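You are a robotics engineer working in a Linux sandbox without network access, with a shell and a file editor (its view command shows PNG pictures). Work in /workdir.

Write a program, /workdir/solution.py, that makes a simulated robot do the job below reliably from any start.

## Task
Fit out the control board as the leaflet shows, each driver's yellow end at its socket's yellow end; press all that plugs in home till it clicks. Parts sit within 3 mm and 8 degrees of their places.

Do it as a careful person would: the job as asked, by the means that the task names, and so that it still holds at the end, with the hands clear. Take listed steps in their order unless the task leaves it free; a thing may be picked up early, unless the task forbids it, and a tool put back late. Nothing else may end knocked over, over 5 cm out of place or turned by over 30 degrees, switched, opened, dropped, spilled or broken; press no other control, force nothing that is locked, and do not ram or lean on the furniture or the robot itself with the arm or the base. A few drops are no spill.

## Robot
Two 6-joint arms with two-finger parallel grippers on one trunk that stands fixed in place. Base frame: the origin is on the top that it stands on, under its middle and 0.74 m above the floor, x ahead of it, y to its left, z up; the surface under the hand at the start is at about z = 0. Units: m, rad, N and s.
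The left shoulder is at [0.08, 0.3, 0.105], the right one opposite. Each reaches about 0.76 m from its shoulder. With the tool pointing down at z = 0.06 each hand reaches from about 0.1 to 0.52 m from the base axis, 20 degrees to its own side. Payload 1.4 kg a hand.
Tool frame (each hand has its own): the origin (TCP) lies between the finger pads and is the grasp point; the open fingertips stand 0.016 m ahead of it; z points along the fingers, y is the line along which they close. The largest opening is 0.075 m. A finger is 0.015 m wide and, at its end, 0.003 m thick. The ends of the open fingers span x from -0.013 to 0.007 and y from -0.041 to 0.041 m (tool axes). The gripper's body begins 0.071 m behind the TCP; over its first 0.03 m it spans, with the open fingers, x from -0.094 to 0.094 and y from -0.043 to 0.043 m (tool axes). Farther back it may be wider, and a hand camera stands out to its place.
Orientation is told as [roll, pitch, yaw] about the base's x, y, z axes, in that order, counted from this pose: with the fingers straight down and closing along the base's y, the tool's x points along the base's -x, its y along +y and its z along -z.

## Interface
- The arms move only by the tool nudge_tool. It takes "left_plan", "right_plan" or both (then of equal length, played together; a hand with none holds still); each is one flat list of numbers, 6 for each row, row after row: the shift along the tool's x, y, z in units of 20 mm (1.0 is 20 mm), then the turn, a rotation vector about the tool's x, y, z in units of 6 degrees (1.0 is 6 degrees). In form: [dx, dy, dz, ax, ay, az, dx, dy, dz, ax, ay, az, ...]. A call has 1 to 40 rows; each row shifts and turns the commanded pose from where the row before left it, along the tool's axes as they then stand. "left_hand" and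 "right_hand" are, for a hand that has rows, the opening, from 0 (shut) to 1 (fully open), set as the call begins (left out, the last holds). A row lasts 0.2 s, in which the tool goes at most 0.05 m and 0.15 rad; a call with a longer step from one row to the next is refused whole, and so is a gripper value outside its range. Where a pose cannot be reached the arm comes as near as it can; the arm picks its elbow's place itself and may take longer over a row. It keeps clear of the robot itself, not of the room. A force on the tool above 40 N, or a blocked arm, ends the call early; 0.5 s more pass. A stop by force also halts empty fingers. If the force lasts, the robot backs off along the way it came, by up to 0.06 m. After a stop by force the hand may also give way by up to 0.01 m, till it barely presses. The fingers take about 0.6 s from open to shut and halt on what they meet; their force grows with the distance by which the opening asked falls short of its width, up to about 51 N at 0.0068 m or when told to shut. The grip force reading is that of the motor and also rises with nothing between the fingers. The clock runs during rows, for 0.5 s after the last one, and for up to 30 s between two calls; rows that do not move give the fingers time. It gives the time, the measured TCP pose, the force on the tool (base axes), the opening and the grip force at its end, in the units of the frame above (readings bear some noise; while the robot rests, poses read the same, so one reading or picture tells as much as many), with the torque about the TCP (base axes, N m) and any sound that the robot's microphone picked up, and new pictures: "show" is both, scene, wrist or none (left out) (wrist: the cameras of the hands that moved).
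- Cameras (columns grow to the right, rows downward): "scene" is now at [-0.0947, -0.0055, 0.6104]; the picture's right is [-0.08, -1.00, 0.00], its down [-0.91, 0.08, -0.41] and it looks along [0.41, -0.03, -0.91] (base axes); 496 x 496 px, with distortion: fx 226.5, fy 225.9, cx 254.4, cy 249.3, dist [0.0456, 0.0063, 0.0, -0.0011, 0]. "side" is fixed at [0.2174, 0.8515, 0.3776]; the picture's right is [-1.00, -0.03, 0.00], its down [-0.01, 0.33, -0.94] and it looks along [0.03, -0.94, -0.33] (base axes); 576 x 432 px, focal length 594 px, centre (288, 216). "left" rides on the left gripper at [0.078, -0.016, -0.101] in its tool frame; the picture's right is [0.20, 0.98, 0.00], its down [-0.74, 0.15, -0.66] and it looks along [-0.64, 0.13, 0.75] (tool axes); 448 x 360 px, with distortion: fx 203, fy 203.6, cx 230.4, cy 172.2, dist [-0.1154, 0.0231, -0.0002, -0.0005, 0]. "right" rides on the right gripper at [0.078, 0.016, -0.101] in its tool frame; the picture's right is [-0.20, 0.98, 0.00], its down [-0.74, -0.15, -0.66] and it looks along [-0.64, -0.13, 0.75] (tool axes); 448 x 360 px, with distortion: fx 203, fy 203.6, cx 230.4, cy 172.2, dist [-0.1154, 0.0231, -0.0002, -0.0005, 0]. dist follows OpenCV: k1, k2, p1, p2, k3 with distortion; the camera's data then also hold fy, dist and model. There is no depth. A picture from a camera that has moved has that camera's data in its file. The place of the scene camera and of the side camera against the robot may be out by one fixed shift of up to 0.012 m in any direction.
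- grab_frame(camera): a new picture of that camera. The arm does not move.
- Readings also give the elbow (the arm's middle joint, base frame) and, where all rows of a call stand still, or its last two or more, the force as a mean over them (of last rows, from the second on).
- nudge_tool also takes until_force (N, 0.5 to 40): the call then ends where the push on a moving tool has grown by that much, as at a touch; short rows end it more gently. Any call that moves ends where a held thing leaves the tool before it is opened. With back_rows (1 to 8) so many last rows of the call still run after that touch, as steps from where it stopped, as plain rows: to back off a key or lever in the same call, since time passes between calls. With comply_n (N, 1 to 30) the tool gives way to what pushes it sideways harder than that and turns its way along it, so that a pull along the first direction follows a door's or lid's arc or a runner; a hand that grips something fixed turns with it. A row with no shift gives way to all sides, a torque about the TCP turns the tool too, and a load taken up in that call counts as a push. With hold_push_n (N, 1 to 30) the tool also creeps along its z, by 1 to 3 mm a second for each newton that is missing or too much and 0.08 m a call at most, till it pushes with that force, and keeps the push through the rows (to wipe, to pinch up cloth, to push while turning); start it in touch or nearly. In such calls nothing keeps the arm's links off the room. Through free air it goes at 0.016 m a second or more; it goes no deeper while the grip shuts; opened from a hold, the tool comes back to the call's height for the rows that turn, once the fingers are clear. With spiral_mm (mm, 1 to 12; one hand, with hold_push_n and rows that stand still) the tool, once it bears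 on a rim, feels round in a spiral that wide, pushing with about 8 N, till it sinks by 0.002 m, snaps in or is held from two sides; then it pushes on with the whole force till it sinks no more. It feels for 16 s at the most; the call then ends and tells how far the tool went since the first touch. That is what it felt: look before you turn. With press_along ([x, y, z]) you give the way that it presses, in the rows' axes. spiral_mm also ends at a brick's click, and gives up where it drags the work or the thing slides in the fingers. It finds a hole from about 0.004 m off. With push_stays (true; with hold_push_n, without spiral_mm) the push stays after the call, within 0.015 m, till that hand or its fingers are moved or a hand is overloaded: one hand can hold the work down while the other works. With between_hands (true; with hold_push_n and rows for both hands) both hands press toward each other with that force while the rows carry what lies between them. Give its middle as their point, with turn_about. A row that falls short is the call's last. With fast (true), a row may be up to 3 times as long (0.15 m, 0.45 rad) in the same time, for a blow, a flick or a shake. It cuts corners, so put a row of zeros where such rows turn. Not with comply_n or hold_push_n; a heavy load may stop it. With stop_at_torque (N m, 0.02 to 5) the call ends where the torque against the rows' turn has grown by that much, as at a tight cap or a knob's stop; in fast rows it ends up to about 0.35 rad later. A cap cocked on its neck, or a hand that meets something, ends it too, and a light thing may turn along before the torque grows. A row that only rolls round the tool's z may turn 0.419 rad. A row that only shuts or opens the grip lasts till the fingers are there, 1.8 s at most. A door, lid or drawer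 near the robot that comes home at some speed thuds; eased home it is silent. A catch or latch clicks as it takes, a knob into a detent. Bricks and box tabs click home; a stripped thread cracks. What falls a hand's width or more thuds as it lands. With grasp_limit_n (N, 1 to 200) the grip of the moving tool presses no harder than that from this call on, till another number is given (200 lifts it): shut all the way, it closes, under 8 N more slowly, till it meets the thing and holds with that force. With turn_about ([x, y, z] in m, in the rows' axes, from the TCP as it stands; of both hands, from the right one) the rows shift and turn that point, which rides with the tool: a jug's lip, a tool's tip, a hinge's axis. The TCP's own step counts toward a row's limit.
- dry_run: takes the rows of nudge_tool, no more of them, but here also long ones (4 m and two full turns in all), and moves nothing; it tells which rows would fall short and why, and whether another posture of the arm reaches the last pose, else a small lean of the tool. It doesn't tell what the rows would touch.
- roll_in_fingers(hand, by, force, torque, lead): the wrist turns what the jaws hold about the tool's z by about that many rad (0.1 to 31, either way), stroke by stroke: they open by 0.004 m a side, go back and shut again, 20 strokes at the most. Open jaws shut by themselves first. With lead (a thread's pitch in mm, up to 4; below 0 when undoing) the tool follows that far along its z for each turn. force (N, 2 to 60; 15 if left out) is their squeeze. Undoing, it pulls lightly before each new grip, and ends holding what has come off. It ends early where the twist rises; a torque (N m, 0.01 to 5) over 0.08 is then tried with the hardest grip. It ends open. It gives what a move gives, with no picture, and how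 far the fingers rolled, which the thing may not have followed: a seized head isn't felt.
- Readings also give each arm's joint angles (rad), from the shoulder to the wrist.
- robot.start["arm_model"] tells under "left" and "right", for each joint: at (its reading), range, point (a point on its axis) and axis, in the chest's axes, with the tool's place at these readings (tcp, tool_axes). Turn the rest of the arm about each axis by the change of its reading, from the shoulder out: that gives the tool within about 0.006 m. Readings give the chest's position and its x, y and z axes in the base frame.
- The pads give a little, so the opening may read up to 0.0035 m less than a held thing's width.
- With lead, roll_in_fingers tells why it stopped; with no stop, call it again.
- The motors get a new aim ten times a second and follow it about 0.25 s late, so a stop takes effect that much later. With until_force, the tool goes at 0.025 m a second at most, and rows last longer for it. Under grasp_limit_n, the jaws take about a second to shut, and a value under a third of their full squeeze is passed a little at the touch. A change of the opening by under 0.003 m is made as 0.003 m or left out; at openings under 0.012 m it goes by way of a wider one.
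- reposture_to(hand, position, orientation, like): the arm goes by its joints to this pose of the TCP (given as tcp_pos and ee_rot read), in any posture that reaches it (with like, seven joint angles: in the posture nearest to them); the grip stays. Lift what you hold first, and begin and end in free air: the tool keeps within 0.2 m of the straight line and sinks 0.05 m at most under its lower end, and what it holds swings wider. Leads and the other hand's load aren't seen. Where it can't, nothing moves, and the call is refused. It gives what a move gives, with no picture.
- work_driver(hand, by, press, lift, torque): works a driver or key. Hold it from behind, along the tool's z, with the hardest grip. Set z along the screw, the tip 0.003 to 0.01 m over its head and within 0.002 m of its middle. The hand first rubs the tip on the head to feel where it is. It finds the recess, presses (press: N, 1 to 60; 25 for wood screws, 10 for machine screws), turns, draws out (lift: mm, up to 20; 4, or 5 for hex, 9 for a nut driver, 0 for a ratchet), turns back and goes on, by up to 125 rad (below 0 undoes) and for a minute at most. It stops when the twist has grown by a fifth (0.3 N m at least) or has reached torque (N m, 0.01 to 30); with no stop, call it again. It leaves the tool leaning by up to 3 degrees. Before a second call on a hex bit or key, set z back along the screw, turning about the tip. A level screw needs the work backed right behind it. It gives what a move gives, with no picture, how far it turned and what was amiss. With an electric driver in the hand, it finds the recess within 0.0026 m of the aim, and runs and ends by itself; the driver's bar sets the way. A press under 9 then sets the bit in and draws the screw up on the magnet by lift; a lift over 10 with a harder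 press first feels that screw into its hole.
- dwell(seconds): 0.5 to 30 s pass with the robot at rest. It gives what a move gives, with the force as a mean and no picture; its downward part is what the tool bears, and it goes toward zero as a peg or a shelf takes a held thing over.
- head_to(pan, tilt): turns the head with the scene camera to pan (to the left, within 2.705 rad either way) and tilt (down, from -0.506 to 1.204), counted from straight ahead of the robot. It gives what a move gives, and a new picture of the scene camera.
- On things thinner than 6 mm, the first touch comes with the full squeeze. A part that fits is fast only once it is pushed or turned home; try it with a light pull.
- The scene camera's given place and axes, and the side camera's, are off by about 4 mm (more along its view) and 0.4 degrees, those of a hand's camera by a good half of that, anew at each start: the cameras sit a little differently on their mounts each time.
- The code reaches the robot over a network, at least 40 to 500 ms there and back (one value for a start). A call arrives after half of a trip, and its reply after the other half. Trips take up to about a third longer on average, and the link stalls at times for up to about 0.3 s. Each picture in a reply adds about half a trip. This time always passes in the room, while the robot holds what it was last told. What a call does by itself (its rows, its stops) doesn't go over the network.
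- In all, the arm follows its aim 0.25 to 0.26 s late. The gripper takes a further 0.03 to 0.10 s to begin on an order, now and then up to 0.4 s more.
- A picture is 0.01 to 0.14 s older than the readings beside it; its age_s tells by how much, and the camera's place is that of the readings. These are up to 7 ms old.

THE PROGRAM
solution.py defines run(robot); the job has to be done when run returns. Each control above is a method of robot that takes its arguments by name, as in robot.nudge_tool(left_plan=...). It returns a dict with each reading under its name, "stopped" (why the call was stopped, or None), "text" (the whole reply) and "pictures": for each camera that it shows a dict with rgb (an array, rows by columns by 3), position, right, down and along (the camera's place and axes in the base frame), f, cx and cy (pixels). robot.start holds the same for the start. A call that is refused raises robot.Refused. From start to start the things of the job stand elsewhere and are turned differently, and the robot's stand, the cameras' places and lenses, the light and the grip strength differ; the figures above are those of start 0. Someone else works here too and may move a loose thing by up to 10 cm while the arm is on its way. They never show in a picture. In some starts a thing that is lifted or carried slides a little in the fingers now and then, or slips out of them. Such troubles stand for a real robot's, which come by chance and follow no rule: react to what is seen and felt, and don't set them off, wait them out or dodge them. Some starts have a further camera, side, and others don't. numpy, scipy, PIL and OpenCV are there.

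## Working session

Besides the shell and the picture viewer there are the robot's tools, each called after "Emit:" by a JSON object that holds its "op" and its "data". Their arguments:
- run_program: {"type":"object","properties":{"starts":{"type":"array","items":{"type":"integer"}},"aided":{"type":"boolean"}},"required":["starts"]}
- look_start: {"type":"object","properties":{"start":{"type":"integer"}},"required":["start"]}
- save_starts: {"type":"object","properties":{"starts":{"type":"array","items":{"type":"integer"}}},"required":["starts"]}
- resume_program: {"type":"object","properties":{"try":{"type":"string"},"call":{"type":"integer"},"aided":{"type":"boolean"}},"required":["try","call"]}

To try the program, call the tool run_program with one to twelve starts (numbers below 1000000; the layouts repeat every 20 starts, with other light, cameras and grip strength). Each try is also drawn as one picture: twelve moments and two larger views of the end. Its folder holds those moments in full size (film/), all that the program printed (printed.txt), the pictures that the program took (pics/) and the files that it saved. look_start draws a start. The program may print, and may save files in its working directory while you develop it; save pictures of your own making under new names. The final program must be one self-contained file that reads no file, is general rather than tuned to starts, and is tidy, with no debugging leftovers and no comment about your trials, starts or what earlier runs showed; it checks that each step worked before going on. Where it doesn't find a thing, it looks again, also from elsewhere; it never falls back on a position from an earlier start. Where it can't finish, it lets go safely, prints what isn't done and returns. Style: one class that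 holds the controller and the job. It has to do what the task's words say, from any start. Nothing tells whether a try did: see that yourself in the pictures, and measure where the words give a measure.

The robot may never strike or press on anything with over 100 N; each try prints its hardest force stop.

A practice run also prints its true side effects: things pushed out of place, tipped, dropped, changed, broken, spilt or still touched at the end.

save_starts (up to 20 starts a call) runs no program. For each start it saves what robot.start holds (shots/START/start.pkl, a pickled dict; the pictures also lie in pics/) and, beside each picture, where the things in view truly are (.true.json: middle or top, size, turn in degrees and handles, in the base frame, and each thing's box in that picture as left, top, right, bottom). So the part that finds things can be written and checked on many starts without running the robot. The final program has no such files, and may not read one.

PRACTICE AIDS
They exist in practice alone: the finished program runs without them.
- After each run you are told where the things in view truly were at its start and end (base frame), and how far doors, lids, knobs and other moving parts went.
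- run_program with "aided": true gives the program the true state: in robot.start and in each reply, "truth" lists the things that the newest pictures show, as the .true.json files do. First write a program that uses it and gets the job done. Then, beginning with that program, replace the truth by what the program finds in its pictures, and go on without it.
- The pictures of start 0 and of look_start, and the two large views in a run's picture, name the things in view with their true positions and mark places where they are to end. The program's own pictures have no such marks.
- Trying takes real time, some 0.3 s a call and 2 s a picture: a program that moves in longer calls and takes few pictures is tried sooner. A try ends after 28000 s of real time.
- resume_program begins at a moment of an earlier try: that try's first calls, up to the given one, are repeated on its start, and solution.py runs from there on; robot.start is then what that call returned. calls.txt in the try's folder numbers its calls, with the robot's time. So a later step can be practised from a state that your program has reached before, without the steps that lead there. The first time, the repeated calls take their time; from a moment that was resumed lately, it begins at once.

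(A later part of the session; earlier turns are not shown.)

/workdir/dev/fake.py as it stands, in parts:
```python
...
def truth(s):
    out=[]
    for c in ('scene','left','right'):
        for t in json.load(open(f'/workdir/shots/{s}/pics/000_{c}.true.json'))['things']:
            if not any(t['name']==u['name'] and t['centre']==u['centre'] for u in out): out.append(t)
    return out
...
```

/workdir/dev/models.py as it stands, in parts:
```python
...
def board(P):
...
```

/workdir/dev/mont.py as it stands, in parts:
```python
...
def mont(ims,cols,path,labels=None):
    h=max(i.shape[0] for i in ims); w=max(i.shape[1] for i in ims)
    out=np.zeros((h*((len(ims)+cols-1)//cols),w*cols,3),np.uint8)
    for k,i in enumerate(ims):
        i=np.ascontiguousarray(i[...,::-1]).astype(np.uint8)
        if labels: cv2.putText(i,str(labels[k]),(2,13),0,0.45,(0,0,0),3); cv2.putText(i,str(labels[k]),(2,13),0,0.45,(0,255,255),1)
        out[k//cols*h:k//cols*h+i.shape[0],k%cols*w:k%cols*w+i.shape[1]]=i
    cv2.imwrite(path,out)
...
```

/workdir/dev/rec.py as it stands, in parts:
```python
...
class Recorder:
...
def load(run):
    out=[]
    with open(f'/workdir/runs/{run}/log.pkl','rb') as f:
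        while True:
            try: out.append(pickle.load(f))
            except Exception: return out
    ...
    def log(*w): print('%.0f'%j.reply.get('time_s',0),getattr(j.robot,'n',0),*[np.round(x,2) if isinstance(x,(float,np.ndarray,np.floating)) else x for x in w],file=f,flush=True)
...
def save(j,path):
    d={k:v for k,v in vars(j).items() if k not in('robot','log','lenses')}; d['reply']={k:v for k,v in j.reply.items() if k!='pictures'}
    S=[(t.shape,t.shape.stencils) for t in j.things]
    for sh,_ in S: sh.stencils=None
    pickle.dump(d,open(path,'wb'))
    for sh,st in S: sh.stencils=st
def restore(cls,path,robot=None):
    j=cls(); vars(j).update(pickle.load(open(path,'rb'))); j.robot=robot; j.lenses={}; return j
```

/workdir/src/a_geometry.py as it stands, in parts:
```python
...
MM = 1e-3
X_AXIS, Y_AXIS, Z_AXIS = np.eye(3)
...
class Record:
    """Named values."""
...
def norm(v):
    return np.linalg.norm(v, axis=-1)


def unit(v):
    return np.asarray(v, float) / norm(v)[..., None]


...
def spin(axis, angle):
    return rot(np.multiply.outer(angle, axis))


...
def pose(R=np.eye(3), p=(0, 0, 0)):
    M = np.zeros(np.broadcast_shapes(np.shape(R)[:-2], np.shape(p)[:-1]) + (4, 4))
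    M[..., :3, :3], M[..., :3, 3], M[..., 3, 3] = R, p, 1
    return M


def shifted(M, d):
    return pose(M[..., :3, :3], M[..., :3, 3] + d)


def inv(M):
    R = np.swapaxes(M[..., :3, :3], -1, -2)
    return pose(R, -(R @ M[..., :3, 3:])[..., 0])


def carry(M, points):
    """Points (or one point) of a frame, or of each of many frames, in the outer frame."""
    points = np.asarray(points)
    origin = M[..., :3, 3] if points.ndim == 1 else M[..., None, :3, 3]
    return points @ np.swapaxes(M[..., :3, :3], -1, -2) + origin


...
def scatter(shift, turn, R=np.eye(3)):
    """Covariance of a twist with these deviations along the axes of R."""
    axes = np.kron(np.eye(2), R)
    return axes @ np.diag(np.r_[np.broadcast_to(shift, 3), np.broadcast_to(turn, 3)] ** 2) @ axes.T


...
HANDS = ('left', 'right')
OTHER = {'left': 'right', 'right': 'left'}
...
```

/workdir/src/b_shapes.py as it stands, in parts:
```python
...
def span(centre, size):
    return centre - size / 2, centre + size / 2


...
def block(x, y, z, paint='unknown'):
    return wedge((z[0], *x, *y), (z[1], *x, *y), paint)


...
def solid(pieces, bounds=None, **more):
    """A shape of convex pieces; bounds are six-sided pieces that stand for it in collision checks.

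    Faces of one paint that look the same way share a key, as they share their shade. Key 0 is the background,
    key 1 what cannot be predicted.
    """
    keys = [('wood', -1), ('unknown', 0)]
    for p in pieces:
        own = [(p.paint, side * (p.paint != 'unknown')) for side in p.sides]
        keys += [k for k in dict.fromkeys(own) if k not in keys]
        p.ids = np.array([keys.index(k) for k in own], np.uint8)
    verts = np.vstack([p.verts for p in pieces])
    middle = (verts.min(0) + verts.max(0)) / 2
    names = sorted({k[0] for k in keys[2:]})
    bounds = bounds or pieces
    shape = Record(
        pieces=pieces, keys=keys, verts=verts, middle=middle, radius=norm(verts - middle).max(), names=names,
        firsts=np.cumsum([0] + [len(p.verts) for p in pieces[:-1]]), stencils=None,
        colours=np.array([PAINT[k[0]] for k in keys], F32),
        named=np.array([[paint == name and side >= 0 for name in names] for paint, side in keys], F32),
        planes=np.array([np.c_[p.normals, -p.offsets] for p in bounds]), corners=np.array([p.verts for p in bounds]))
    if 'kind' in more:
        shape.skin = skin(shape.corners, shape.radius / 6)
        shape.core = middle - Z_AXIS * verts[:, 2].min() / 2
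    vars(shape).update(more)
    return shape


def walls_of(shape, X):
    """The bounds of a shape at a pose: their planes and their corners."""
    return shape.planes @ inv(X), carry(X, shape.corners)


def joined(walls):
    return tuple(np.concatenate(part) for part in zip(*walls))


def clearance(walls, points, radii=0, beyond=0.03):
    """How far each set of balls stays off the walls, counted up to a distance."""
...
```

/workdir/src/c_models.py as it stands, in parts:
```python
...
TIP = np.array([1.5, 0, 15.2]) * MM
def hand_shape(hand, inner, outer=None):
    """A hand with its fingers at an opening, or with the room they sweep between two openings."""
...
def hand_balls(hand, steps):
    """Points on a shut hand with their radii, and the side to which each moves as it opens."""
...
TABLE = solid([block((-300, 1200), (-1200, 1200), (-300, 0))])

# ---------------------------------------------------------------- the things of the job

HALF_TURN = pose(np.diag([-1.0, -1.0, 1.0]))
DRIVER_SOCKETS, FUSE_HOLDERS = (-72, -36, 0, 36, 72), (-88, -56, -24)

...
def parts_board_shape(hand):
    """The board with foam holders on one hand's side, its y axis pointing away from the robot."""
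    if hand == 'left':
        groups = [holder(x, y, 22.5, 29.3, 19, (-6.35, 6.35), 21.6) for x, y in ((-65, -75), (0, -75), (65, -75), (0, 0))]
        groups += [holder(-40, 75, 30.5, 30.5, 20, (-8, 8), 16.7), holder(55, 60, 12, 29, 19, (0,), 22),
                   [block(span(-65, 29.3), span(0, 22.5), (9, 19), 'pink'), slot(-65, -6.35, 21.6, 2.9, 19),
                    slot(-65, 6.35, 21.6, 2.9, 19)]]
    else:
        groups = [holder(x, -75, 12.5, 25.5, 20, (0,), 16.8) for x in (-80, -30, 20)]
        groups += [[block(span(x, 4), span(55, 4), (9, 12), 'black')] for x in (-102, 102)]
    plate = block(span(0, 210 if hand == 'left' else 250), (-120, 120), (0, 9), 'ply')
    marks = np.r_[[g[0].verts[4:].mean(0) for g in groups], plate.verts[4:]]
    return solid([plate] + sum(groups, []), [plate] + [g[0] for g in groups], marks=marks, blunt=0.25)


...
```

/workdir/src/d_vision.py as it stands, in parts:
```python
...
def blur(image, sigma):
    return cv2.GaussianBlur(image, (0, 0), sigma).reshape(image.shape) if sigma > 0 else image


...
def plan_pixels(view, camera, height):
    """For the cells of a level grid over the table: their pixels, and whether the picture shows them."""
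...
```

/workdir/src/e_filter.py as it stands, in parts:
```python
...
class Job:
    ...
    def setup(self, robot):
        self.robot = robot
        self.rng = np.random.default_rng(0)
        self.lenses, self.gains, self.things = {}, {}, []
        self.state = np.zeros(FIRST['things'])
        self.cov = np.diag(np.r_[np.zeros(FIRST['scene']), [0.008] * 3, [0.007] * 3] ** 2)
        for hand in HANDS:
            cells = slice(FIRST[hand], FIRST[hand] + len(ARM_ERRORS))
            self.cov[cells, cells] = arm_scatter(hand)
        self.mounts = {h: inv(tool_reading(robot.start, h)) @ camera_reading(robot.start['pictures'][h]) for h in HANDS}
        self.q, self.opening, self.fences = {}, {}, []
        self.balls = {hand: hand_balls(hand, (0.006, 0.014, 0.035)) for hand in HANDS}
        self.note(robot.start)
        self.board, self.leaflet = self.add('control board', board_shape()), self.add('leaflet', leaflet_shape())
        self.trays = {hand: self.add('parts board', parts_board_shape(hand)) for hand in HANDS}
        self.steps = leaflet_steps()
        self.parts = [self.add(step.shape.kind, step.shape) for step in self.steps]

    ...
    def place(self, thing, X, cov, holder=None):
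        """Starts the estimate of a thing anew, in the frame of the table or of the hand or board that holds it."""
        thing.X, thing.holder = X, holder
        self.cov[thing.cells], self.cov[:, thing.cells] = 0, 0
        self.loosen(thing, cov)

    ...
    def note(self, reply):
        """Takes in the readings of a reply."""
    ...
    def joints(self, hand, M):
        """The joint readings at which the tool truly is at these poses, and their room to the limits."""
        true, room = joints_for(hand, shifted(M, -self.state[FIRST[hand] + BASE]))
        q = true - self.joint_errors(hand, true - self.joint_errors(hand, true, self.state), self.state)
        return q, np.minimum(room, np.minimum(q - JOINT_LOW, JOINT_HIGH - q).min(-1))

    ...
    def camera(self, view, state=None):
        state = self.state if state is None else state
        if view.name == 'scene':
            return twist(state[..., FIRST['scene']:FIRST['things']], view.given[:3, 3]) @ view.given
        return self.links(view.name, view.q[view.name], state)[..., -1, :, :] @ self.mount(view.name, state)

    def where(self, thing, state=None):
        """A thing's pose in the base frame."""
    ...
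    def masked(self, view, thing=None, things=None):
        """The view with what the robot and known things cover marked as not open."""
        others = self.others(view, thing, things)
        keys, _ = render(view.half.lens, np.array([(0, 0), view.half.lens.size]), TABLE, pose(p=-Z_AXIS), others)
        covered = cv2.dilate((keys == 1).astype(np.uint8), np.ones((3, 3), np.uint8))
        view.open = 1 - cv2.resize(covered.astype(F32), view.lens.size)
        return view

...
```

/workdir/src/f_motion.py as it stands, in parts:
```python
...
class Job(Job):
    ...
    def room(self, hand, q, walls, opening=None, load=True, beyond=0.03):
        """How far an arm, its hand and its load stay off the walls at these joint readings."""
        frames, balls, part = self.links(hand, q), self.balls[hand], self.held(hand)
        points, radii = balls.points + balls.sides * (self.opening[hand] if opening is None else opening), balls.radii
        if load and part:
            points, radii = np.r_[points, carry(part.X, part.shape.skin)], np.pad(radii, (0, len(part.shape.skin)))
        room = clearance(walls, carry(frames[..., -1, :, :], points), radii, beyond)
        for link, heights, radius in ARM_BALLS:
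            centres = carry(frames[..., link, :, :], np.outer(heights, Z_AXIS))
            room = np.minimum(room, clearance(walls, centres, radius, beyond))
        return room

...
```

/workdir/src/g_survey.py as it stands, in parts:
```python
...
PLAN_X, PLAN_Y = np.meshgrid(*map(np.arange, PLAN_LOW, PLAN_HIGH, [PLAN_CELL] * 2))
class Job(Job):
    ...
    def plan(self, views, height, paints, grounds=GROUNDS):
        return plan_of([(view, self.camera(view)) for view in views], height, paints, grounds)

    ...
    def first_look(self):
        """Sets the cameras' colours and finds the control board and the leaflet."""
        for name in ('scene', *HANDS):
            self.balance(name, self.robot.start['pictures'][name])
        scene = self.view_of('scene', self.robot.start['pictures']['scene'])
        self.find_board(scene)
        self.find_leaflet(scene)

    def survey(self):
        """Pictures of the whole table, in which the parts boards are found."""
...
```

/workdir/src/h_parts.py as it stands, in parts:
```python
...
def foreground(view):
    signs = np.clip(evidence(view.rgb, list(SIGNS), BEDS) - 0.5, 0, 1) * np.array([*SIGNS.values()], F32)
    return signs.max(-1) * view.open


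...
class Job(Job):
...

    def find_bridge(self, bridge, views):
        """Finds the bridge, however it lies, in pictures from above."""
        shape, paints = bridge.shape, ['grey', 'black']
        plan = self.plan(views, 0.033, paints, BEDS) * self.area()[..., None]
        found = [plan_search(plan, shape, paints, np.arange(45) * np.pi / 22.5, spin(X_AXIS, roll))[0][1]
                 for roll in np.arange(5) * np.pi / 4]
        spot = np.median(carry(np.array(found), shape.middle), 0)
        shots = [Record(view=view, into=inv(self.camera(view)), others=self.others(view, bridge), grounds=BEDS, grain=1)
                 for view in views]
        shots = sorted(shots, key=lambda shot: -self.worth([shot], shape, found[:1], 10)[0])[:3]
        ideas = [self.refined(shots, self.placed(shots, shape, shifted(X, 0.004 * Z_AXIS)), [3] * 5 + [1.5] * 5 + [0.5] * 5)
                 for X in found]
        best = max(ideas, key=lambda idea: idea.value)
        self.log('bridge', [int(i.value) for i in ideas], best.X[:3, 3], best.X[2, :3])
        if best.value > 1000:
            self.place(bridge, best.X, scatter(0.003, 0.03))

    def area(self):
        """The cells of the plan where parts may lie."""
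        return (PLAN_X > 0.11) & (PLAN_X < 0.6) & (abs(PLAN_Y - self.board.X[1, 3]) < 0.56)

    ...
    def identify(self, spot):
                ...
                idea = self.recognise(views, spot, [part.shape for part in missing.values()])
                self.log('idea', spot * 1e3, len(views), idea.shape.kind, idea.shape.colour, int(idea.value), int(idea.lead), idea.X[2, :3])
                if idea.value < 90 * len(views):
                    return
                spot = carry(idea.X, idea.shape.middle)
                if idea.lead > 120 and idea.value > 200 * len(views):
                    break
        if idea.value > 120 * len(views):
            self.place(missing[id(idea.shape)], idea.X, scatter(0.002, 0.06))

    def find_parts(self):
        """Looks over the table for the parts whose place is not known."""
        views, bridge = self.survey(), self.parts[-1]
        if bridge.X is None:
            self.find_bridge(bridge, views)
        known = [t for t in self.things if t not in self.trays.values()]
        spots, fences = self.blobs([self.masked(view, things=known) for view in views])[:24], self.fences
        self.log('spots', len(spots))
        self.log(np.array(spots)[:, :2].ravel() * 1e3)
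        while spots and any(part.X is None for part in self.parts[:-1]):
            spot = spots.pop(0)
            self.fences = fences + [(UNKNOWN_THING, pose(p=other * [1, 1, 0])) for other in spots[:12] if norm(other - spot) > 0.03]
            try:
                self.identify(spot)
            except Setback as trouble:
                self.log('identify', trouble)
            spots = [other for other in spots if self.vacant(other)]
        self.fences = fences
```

```bash
cd /workdir; cat >> dev/rec.py <<'E'
class Replay:
    """Feeds recorded replies back, from call number first on."""
    class Refused(Exception): pass
    class End(BaseException): pass
    def __init__(s,run,first=0): s.L=load(run); s.start=s.L[0][2]; s.n=first
    def __getattr__(s,name):
        def call(**kw):
            s.n+=1
            if s.n>=len(s.L) or s.L[s.n][0]!=name or set(s.L[s.n][1])!=set(kw): raise Replay.End(s.n)
            return s.L[s.n][2]
        return call
E
cat > dev/prep12.py <<'E'
from rec import *
from h_parts import *
cv2.setNumThreads(1)
for s in sys.argv[1:]:
    r=Replay(f'012_start{s}'); j=Job(); j.setup(r); j.log=lambda *a:None; j.first_look(); V=j.survey(); j.find_bridge(j.parts[-1],V); j.sweep=V; save(j,f'/tmp/p12_{s}.pkl')
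E
(python3 dev/prep12.py 0 1 2 9 & python3 dev/prep12.py 5 6 7; wait)
cat > dev/t13.py <<'E'
from fake import *
from mont import *
from h_parts import *
ims=[]
for s in map(int,sys.argv[1:]):
    j=restore(Job,f'/tmp/p12_{s}.pkl'); known=[t for t in j.things if t not in j.trays.values()]
    maps=[foreground(j.masked(v,things=known)) for v in j.sweep]
    best=0
    for h in (.005,.015,.025,.04):
        tot,w=0,.5
        for v,m in zip(j.sweep,maps):
            px,sh=plan_pixels(v,j.camera(v),h); tot=tot+cv2.remap(m,px,None,cv2.INTER_LINEAR)*sh; w=w+sh
        best=np.maximum(best,blur((tot/w).astype(F32),1.3))
    im=np.repeat(np.clip(best*1000,0,255)[...,None],3,-1).astype(np.uint8).copy(); im[~j.area()]//=3; im[...,2]=np.maximum(im[...,2],np.clip(w*12,0,80))
    for t in truth(s):
        c=((np.array(t['centre'][:2])-PLAN_LOW)/PLAN_CELL).astype(int)
        if t['size'][0]<.1: cv2.circle(im,tuple(c),8,(255,0,0),1)
    ims.append(im[:,20:220])
mont(ims,7,'v/a.png')
E
python3 dev/t13.py 0 1 2 5 6 7 9
```

```text
(no output)
```

View /workdir/v/a.png

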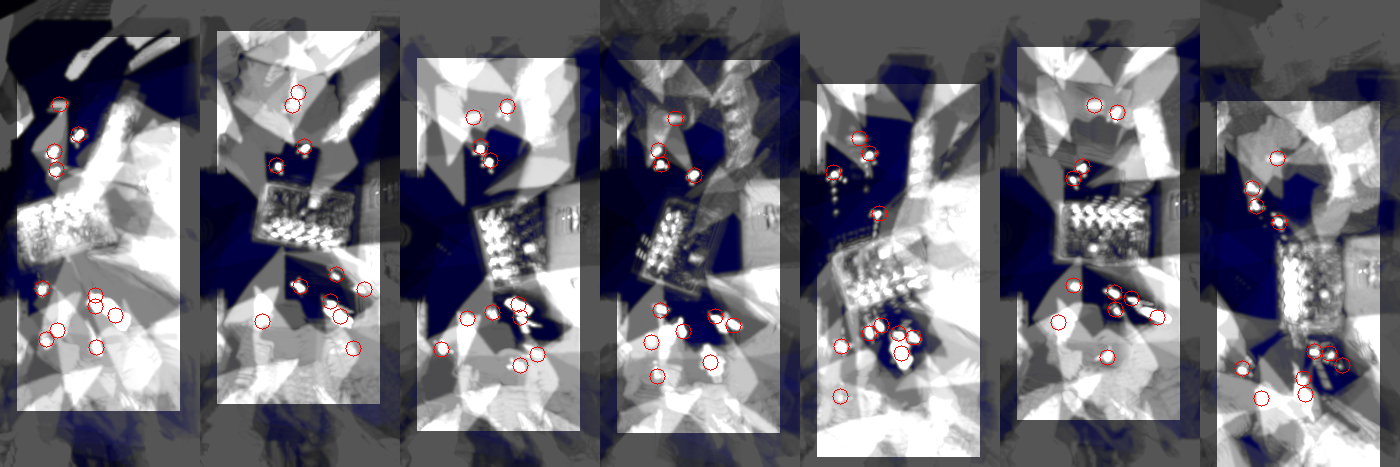

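```bash
cd /workdir; python3 - <<'E'
p='src/e_filter.py'; s=open(p).read()
s=s.replace("TABLE, pose(p=-Z_AXIS), others)","BACKDROP, np.eye(4), others)")
open(p,'w').write(s)
p='src/c_models.py'; s=open(p).read()
s=s.replace("\n\n\n# ---------------------------------------------------------------- the things of the job","\nBACKDROP = solid([block((-9000, 9000), (-9000, 9000), (3000, 3100), 'wood')])\n\n\n# ---------------------------------------------------------------- the things of the job")
open(p,'w').write(s)
E
python3 dev/t13.py 0 1 2 5 6 7 9
```

```text
(no output)
```

View /workdir/v/a.png

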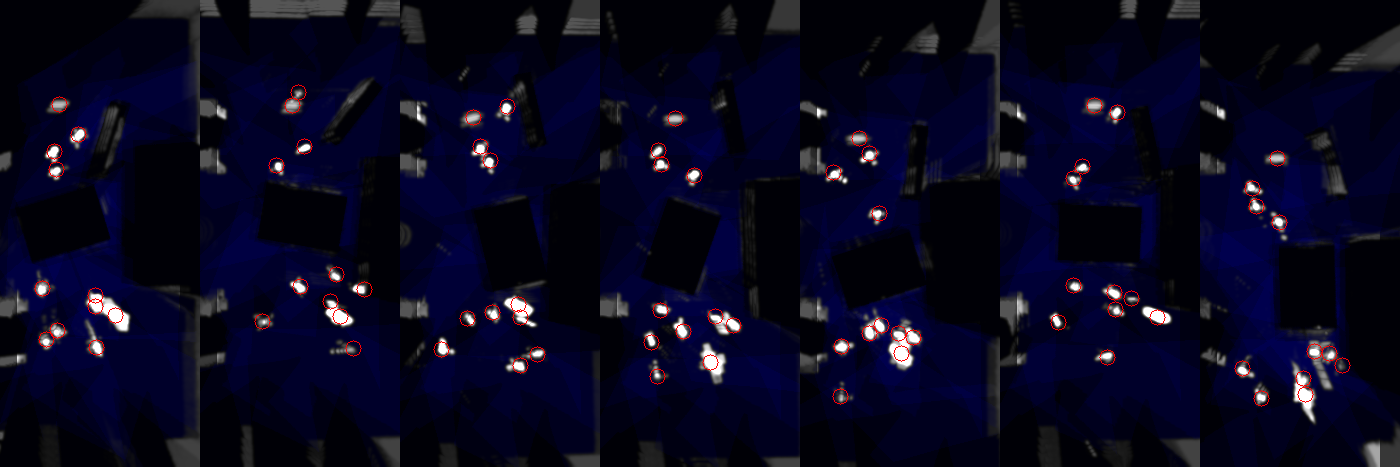

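```bash
cd /workdir; python3 - <<'E'
p='src/h_parts.py'; s=open(p).read()
s=s.replace("(PLAN_X > 0.11)","(PLAN_X > 0.125)").replace("        self.log(np.array(spots)[:, :2].ravel() * 1e3)\n","")
s=s.replace("self.place(missing[id(idea.shape)], idea.X, scatter(0.002, 0.06))","self.lay(missing[id(idea.shape)], idea.X)")
s=s.replace("self.place(bridge, best.X, scatter(0.003, 0.03))","self.lay(bridge, best.X)")
s=s.replace("    def find_bridge(",'''    def lay(self, part, X):
        """Takes a part to lie at a pose, at the height at which it rests on what is under it."""
        floors = joined([walls_of(TABLE, np.eye(4))] + [[w[:1] for w in walls_of(t.shape, t.X)] for t in self.trays.values()])
        lifts = np.arange(-0.003, 0.0061, 0.00025)
        clear = clearance(floors, carry(X, part.shape.verts) + lifts[:, None, None] * Z_AXIS) > -0.0001
        rests = clear[-1] and not clear[0]
        self.place(part, shifted(X, rests * lifts[clear.argmax()] * Z_AXIS),
                   scatter([0.002, 0.002, 0.0005 if rests else 0.002], np.array([0.04, 0.04, 0.06]) * min(1, 0.04 / part.shape.radius)))

    def find_bridge(''')
open(p,'w').write(s)
p='src/c_models.py'; s=open(p).read()
s=s.replace("""    return solid([plate] + sum(groups, []), [plate] + [g[0] for g in groups], marks=marks, blunt=0.25)""","""    rest = [block(span(80, 12), (-78, -48), (9, 15))] * (hand == 'right')
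    return solid([plate] + sum(groups, rest), [plate] + rest + [g[0] for g in groups], marks=marks, blunt=0.25)""")
open(p,'w').write(s)
E
cat > src/i_grasps.py <<'E'
from h_parts import *

SLACK, LEAST_OPENING = 0.006, 0.013


def grasps_of(shape):
    """Ways to hold a part: the tool's pose in its frame, the width, the middle and the area of the contact."""
    low, high = shape.corners.min(1), shape.corners.max(1)
    cell, rows = max(MM, shape.radius / 50), []
    for axis in (1, 2) if shape.kind == 'bridge' else (0, 1):
        y = np.eye(3)[axis]
        steps = [np.arange(a + cell / 2, b, cell) if k != axis else [0] for k, (a, b) in enumerate(zip(low.min(0), high.max(0)))]
        points = np.stack(np.meshgrid(*steps), -1).reshape(-1, 3)
        inside = (((points[:, None] > low) & (points[:, None] < high)) | (y > 0)).all(-1)
        faces = np.array([np.where(inside, reach, -1).max(1) for reach in (high[:, axis], -low[:, axis])])
        body = inside[:, low[:, 2] >= 0].any(1)
        for z in spin(y, np.arange(24) * np.pi / 12) @ np.roll(y, 1):
            for R in (np.c_[np.cross(way, z), way, z] for way in (y, -y)):
                P = points @ R
                (x0, _, z0), x1 = P[body].min(0), P[body, 0].max()
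                if shape.kind == 'bridge':
                    z0 = P[body & (abs(points[:, 0]) < 0.02), 2].min()
                across, depth = np.meshgrid(np.linspace(-1, 1, 5) * min((x1 - x0) / 4, 0.02), [3.5, 4.5, 6, 8, 10.5, 14, 19])
                origins = np.c_[across.ravel() + (x0 + x1) / 2, np.zeros(depth.size), z0 + depth.ravel() * MM] - TIP
                x, back = P[:, 0] - origins[:, :1], TIP[2] - (P[:, 2] - origins[:, 2:])
                under = (back > 0) & (x < 0.0068) & (x > -0.0034 - 0.89 * back)
                reach = np.where(under, faces[:, None], -1).max(-1)
                touch = (under & body & (back < 0.023) & (x > -0.014)) & (faces[:, None] > reach[..., None] - 0.0012)
                area = touch.sum(-1).min(0) * (cell / MM) ** 2
                for k in np.flatnonzero((area > 22) & (reach.sum(0) < 0.06)):
                    offset = y * (reach[0, k] - reach[1, k]) / 2
                    rows.append((pose(R, R @ origins[k] + offset), reach[:, k].sum(), points[touch[:, k].all(0) | touch[0, k]].mean(0) + offset, area[k]))
    G, width, contact, area = map(np.array, zip(*rows))
    return Record(G=G, width=width, contact=contact, cost=25 / area + 10 * abs(contact[:, 0]) * (shape.kind == 'bridge'))


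def some(grasps, which, extra=0):
    """A choice of grasps, with more cost."""
    return Record(**{key: values[which] + (extra if key == 'cost' else 0) for key, values in vars(grasps).items()})


def backed(M, distance):
    return M @ pose(p=-distance * Z_AXIS)


def wide_of(width):
    return np.maximum(width + SLACK, LEAST_OPENING)


def pinch_cost(room, enough):
    """The cost of passing something with little room."""
    return np.maximum(1 - room / enough, 0) ** 2


class Job(Job):
    # ------------------------------------------------------------ choosing how to hold a part

    def grasps(self, shape):
        if shape.grasps is None:
            shape.grasps = grasps_of(shape)
        return shape.grasps

    def beam(self, grasps, count):
        """Cheap grasps of many sorts."""
        return some(grasps, np.argsort(grasps.cost + 0.6 * self.rng.random(len(grasps.cost)))[:count])

    def workable(self, hand, grasps, X, lift, lean, walls):
        """The grasps that a hand can reach and leave at a part's pose and carry off by a lift; with their cost there."""
        M = X @ grasps.G
        q, reach = self.joints(hand, np.array([M, backed(M, 0.035), shifted(M, lift)]))
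        tilt, reach = np.arccos(np.clip(-M[:, 2, 2], -1, 1)), reach.min(0)
        keep = (reach > 0.06) & (tilt < lean)
        grasps, q, M = some(grasps, keep, (tilt ** 2 + pinch_cost(reach, 0.25))[keep]), q[0, keep], M[keep]
        if not keep.any():
            return grasps
        opening = wide_of(grasps.width)[:, None, None]
        room = self.room(hand, q, walls, opening, False, 0.006)
        aside = self.room(hand, self.joints(hand, shifted(M, 0.004 * Z_AXIS))[0], walls, opening, False, 0.006)
        keep = room > -0.0015
        return some(grasps, keep, (0.7 * pinch_cost(aside, 0.004) + 0.5 * pinch_cost(room, 0.0008))[keep])

    def picks(self, hand, part):
        return self.workable(hand, self.grasps(part.shape), self.where(part), 0.04 * Z_AXIS, 1.0, self.walls(None, [part]))

    def fittings(self, hand, part, step, grasps):
        """The grasps with which a hand can plug a part in, each with the seat, in the board's frame, that it leads to."""
        found, walls = [], self.walls(None, [part])
        for twin in step.shape.twins[:1 if step.shape.kind == 'stick' else 2]:
            X = self.board.X @ step.seat @ twin
            fits = self.workable(hand, grasps, X, (step.shape.plug + 0.02) * unit(X[:3, 2] + Z_AXIS), 0.75, walls)
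            fits.cost += 0.6 * fits.cost + 60 * norm(fits.contact[:, :2])
            fits.seat = np.broadcast_to(step.seat @ twin, fits.G.shape)
            found.append(vars(fits))
        return Record(**{key: np.concatenate([fits[key] for fits in found]) for key in found[0]})

    def pass_costs(self, giver, given, taken):
        """For each pair of grasps: the cost of passing the part from the one to the other."""
        rel = inv(given.G)[:, None] @ taken.G
        cost, balls = np.full(rel.shape[:2], np.inf), self.close_balls[OTHER[giver]]
        planes, corners = walls_of(hand_shape(giver, 0, SLACK), np.eye(4))
        pairs = np.argwhere(rel[..., 2, 2] < 0.35)
        for a, b in (chunk.T for chunk in np.array_split(pairs, len(pairs) // 200 + 1) if len(chunk)):
            points = carry(rel[a, b], balls.points + balls.sides * (taken.width[b, None, None] + SLACK / 2))
            body = clearance((planes[12:], corners[12:]), points[:, balls.radii > 0], 0.004, 0.01)
            points[..., 1] = abs(points[..., 1]) - given.width[a, None] / 2
            room = np.minimum(body, clearance((planes[6:12], corners[6:12]), points, balls.radii, 0.006))
            cost[a, b] = np.where(room > 0.0005, 1 + 2.5 * pinch_cost(room, 0.005), np.inf)
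        return cost

    def best_plan(self, part, step):
        """The cheapest chain of (hand, grasp) that takes a part from where it is to its seat, and its cost."""
        every, plans = self.grasps(part.shape), []
        ends = {hand: self.beam(self.fittings(hand, part, step, every), 120) for hand in HANDS}
        starts = {part.holder: self.as_held(part)} if part.holder else {hand: self.picks(hand, part) for hand in HANDS}
        for passes in range(3):
            for hand, first in starts.items():
                if not len(first.cost) or passes + first.cost.min() > min([np.inf] + [plan.cost for plan in plans]) - 0.5 * passes:
                    continue
                hands = [(hand, OTHER[hand])[k % 2] for k in range(passes + 1)]
                layers = [self.beam(first, 120), self.beam(every, 200)][:passes] + [ends[hands[-1]]] if passes else [
                    self.fittings(hand, part, step, first)]
                if not len(layers[-1].cost):
                    continue
                total, back = layers[0].cost, []
                for giver, given, taken in zip(hands, layers, layers[1:]):
                    sums = total[:, None] + self.pass_costs(giver, given, taken) + taken.cost
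                    total, back = sums.min(0), [sums.argmin(0)] + back
                chosen = [total.argmin()]
                for links in back:
                    chosen.insert(0, links[chosen[0]])
                plans.append(Record(cost=total.min(), hands=hands, grasps=[some(*pair) for pair in zip(layers, chosen)]))
        return min(plans, key=lambda plan: plan.cost, default=Record(cost=np.inf))

    def as_held(self, part):
        return Record(G=inv(part.X)[None], width=part.grasp.width[None], contact=part.grasp.contact[None],
                      cost=np.array([part.grasp.firm]))
E
python3 - <<'E'
p='/workdir/src/b_shapes.py'; s=open(p).read()
s=s.replace("stencils=None,","stencils=None, grasps=None,"); open(p,'w').write(s)
p='/workdir/src/e_filter.py'; s=open(p).read()
s=s.replace("        self.note(robot.start)\n","        self.close_balls = {hand: hand_balls(hand, (0.004, 0.016, 0.05)) for hand in HANDS}\n        self.note(robot.start)\n"); open(p,'w').write(s)
p='/workdir/src/f_motion.py'; s=open(p).read()
s=s.replace("        room = clearance(walls, carry(frames[..., -1, :, :], points), radii, beyond)","        room = clearance(walls, carry(frames[..., -1, :, :], points), radii, beyond)"); open(p,'w').write(s)
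E
cat > dev/t23.py <<'E'
from rec import *
from i_grasps import *
import glob
cv2.setNumThreads(1)
for s in sys.argv[1:]:
    j=restore(Job,glob.glob(f'runs/012_start{s}/job_*.pkl')[0]); j.close_balls={h:hand_balls(h,(.004,.016,.05)) for h in HANDS}; out=[]; t0=time.process_time()
    for p in j.parts:
        p.shape.grasps=None
        if p.X is not None: j.lay(p,p.X)
    for step,part in zip(j.steps,j.parts):
        if part.X is not None:
            P=j.best_plan(part,step)
            if np.isfinite(P.cost):
                tl=lambda X,g:int(np.degrees(np.arccos(-(X@g.G)[2,2])))
                out.append('%s:%.1f %s %d/%d'%(step.name[:3],P.cost,''.join(h[0].upper()+'xyz'[abs(g.G[:3,1]).argmax()] for h,g in zip(P.hands,P.grasps)),tl(part.X,P.grasps[0]),tl(j.board.X@P.grasps[-1].seat,P.grasps[-1])))
            else: out.append(step.name[:3]+':NONE picks %s'%[len(j.picks(h,part).cost) for h in HANDS])
        j.place(part,step.seat,0,'board')
    print(s,' | '.join(out),'%ds'%(time.process_time()-t0),flush=True)
E
(python3 dev/t23.py 0 1 2 3 4 > /tmp/o1 2>&1 & python3 dev/t23.py 5 6 7 8 9 >/tmp/o2 2>&1; wait); cat /tmp/o1 /tmp/o2
```

```text
0 X d:2.1 LyRx 2/15 | Y d:2.4 LyRx 12/15 | Z1 :2.7 LyRx 3/15 | Z2 :2.1 LyRx 12/15 | ext:2.1 LyRx 10/15 | 10 :4.2 RyLx 12/14 | 15 :4.8 RyLx 3/14 | 30 :4.8 RyLx 4/14 | rel:1.5 LyRx 0/15 | rad:0.3 Lx 0/0 | fan:0.4 Ry 15/14 16s
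1 X d:2.1 LyRx 0/15 | Y d:2.3 LyRx 4/15 | Z1 :2.7 Ry 19/14 | Z2 :2.4 LyRx 2/15 | ext:2.4 LyRx 19/30 | 10 :3.1 RyLx 2/14 | 15 :3.2 RyLx 2/14 | 30 :5.4 RyLx 4/14 | rel:1.5 LyRx 1/0 | rad:1.4 Lx 30/29 | fan:0.5 Ry 12/14 9s
2 X d:2.1 LyRx 11/14 | Y d:2.6 LyRx 26/14 | Z1 :2.3 LyRx 14/14 | Z2 :3.0 RyLx 42/14 | ext:2.9 LyRx 2/29 | 10 :3.9 RyLx 3/29 | 15 :3.9 RyLx 3/29 | 30 :3.2 RyLx 1/14 | rel:1.8 LyRx 0/29 | rad:0.5 Lx 15/14 | fan:0.5 Ry 13/14 13s
3 X d:4.4 LyRxLy 3/15 | Y d:4.2 LyRxLy 2/0 | Z1 :4.6 LyRxLy 17/15 | Z2 :5.7 LyRxLy 33/15 | ext:2.8 LyRx 3/29 | 10 :5.3 LyRxLy 19/0 | 15 :3.3 RyLx 2/14 | 30 :6.7 RyLx 11/14 | rel:2.1 LyRy 15/29 | rad:0.5 Lx 14/14 | mem:1.8 RxLx 1/14 | fan:3.4 RyLy 43/30 18s
4 X d:3.8 LyRx 3/15 | Y d:2.1 LyRx 11/15 | Z1 :2.2 LyRx 14/15 | Z2 :2.1 LyRx 11/15 | ext:2.1 LyRx 15/15 | 10 :3.7 RyLx 11/14 | 15 :5.9 Ry 36/15 | 30 :5.2 RyLxRy 4/0 | rel:1.3 LyRx 0/0 | rad:0.5 Lx 15/14 | mem:1.9 RyLx 25/14 | fan:0.5 Ry 16/14 14s
5 X d:2.2 LyRx 12/14 | Y d:2.4 LxRx 1/14 | Z1 :2.1 LyRx 11/14 | Z2 :2.1 LyRx 0/14 | ext:3.0 LyRx 26/14 | 10 :3.8 RyLx 5/14 | 15 :3.2 RyLx 2/14 | 30 :3.5 RyLx 4/14 | rel:1.7 LyRx 14/14 | rad:0.3 Lx 1/0 | fan:0.5 Ry 14/15 10s
6 Y d:2.6 LyRx 3/29 | Z1 :2.6 LyRx 5/29 | Z2 :2.5 LyRx 12/29 | ext:2.5 LyRx 12/29 | 10 :NONE picks [0, 0] | 15 :4.1 RyLx 18/15 | 30 :3.1 LyRx 2/14 | rel:1.5 LyRx 1/14 | rad:0.4 Lx 0/0 | fan:3.5 LyRzLy 43/14 10s
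7 Y d:3.3 LyRx 27/15 | Z1 :2.3 LyRx 21/15 | Z2 :2.2 LyRx 3/15 | ext:2.1 LyRx 12/15 | 10 :5.5 RyLx 19/29 | 15 :4.0 RyLx 3/29 | 30 :3.9 RyLx 2/14 | rel:NONE picks [0, 0] | rad:0.5 Lx 14/14 | fan:0.5 Ry 13/14 12s
8 X d:2.1 LyRx 11/15 | Y d:2.1 LyRx 13/15 | Z1 :2.2 LyRx 11/15 | Z2 :2.4 LyRx 3/15 | ext:2.6 LyRx 2/15 | 10 :3.2 RyLx 2/14 | 15 :3.2 RyLx 3/14 | 30 :3.3 RyLx 2/14 | rel:1.6 LyRx 15/15 | rad:0.8 Ly 14/14 | fan:3.3 Ry 30/29 11s
9 Y d:3.0 LyRx 27/29 | Z1 :2.9 LyRx 11/29 | Z2 :4.1 LyRxLy 17/0 | ext:4.2 LyRxLy 2/0 | 10 :3.2 RyLx 4/14 | 15 :NONE picks [0, 0] | 30 :3.4 RyLx 4/14 | rel:2.6 LyRxLy 14/0 | rad:0.5 Lx 14/14 | mem:1.7 RxLx 1/14 | fan:2.4 RzLy 45/15 13s
```

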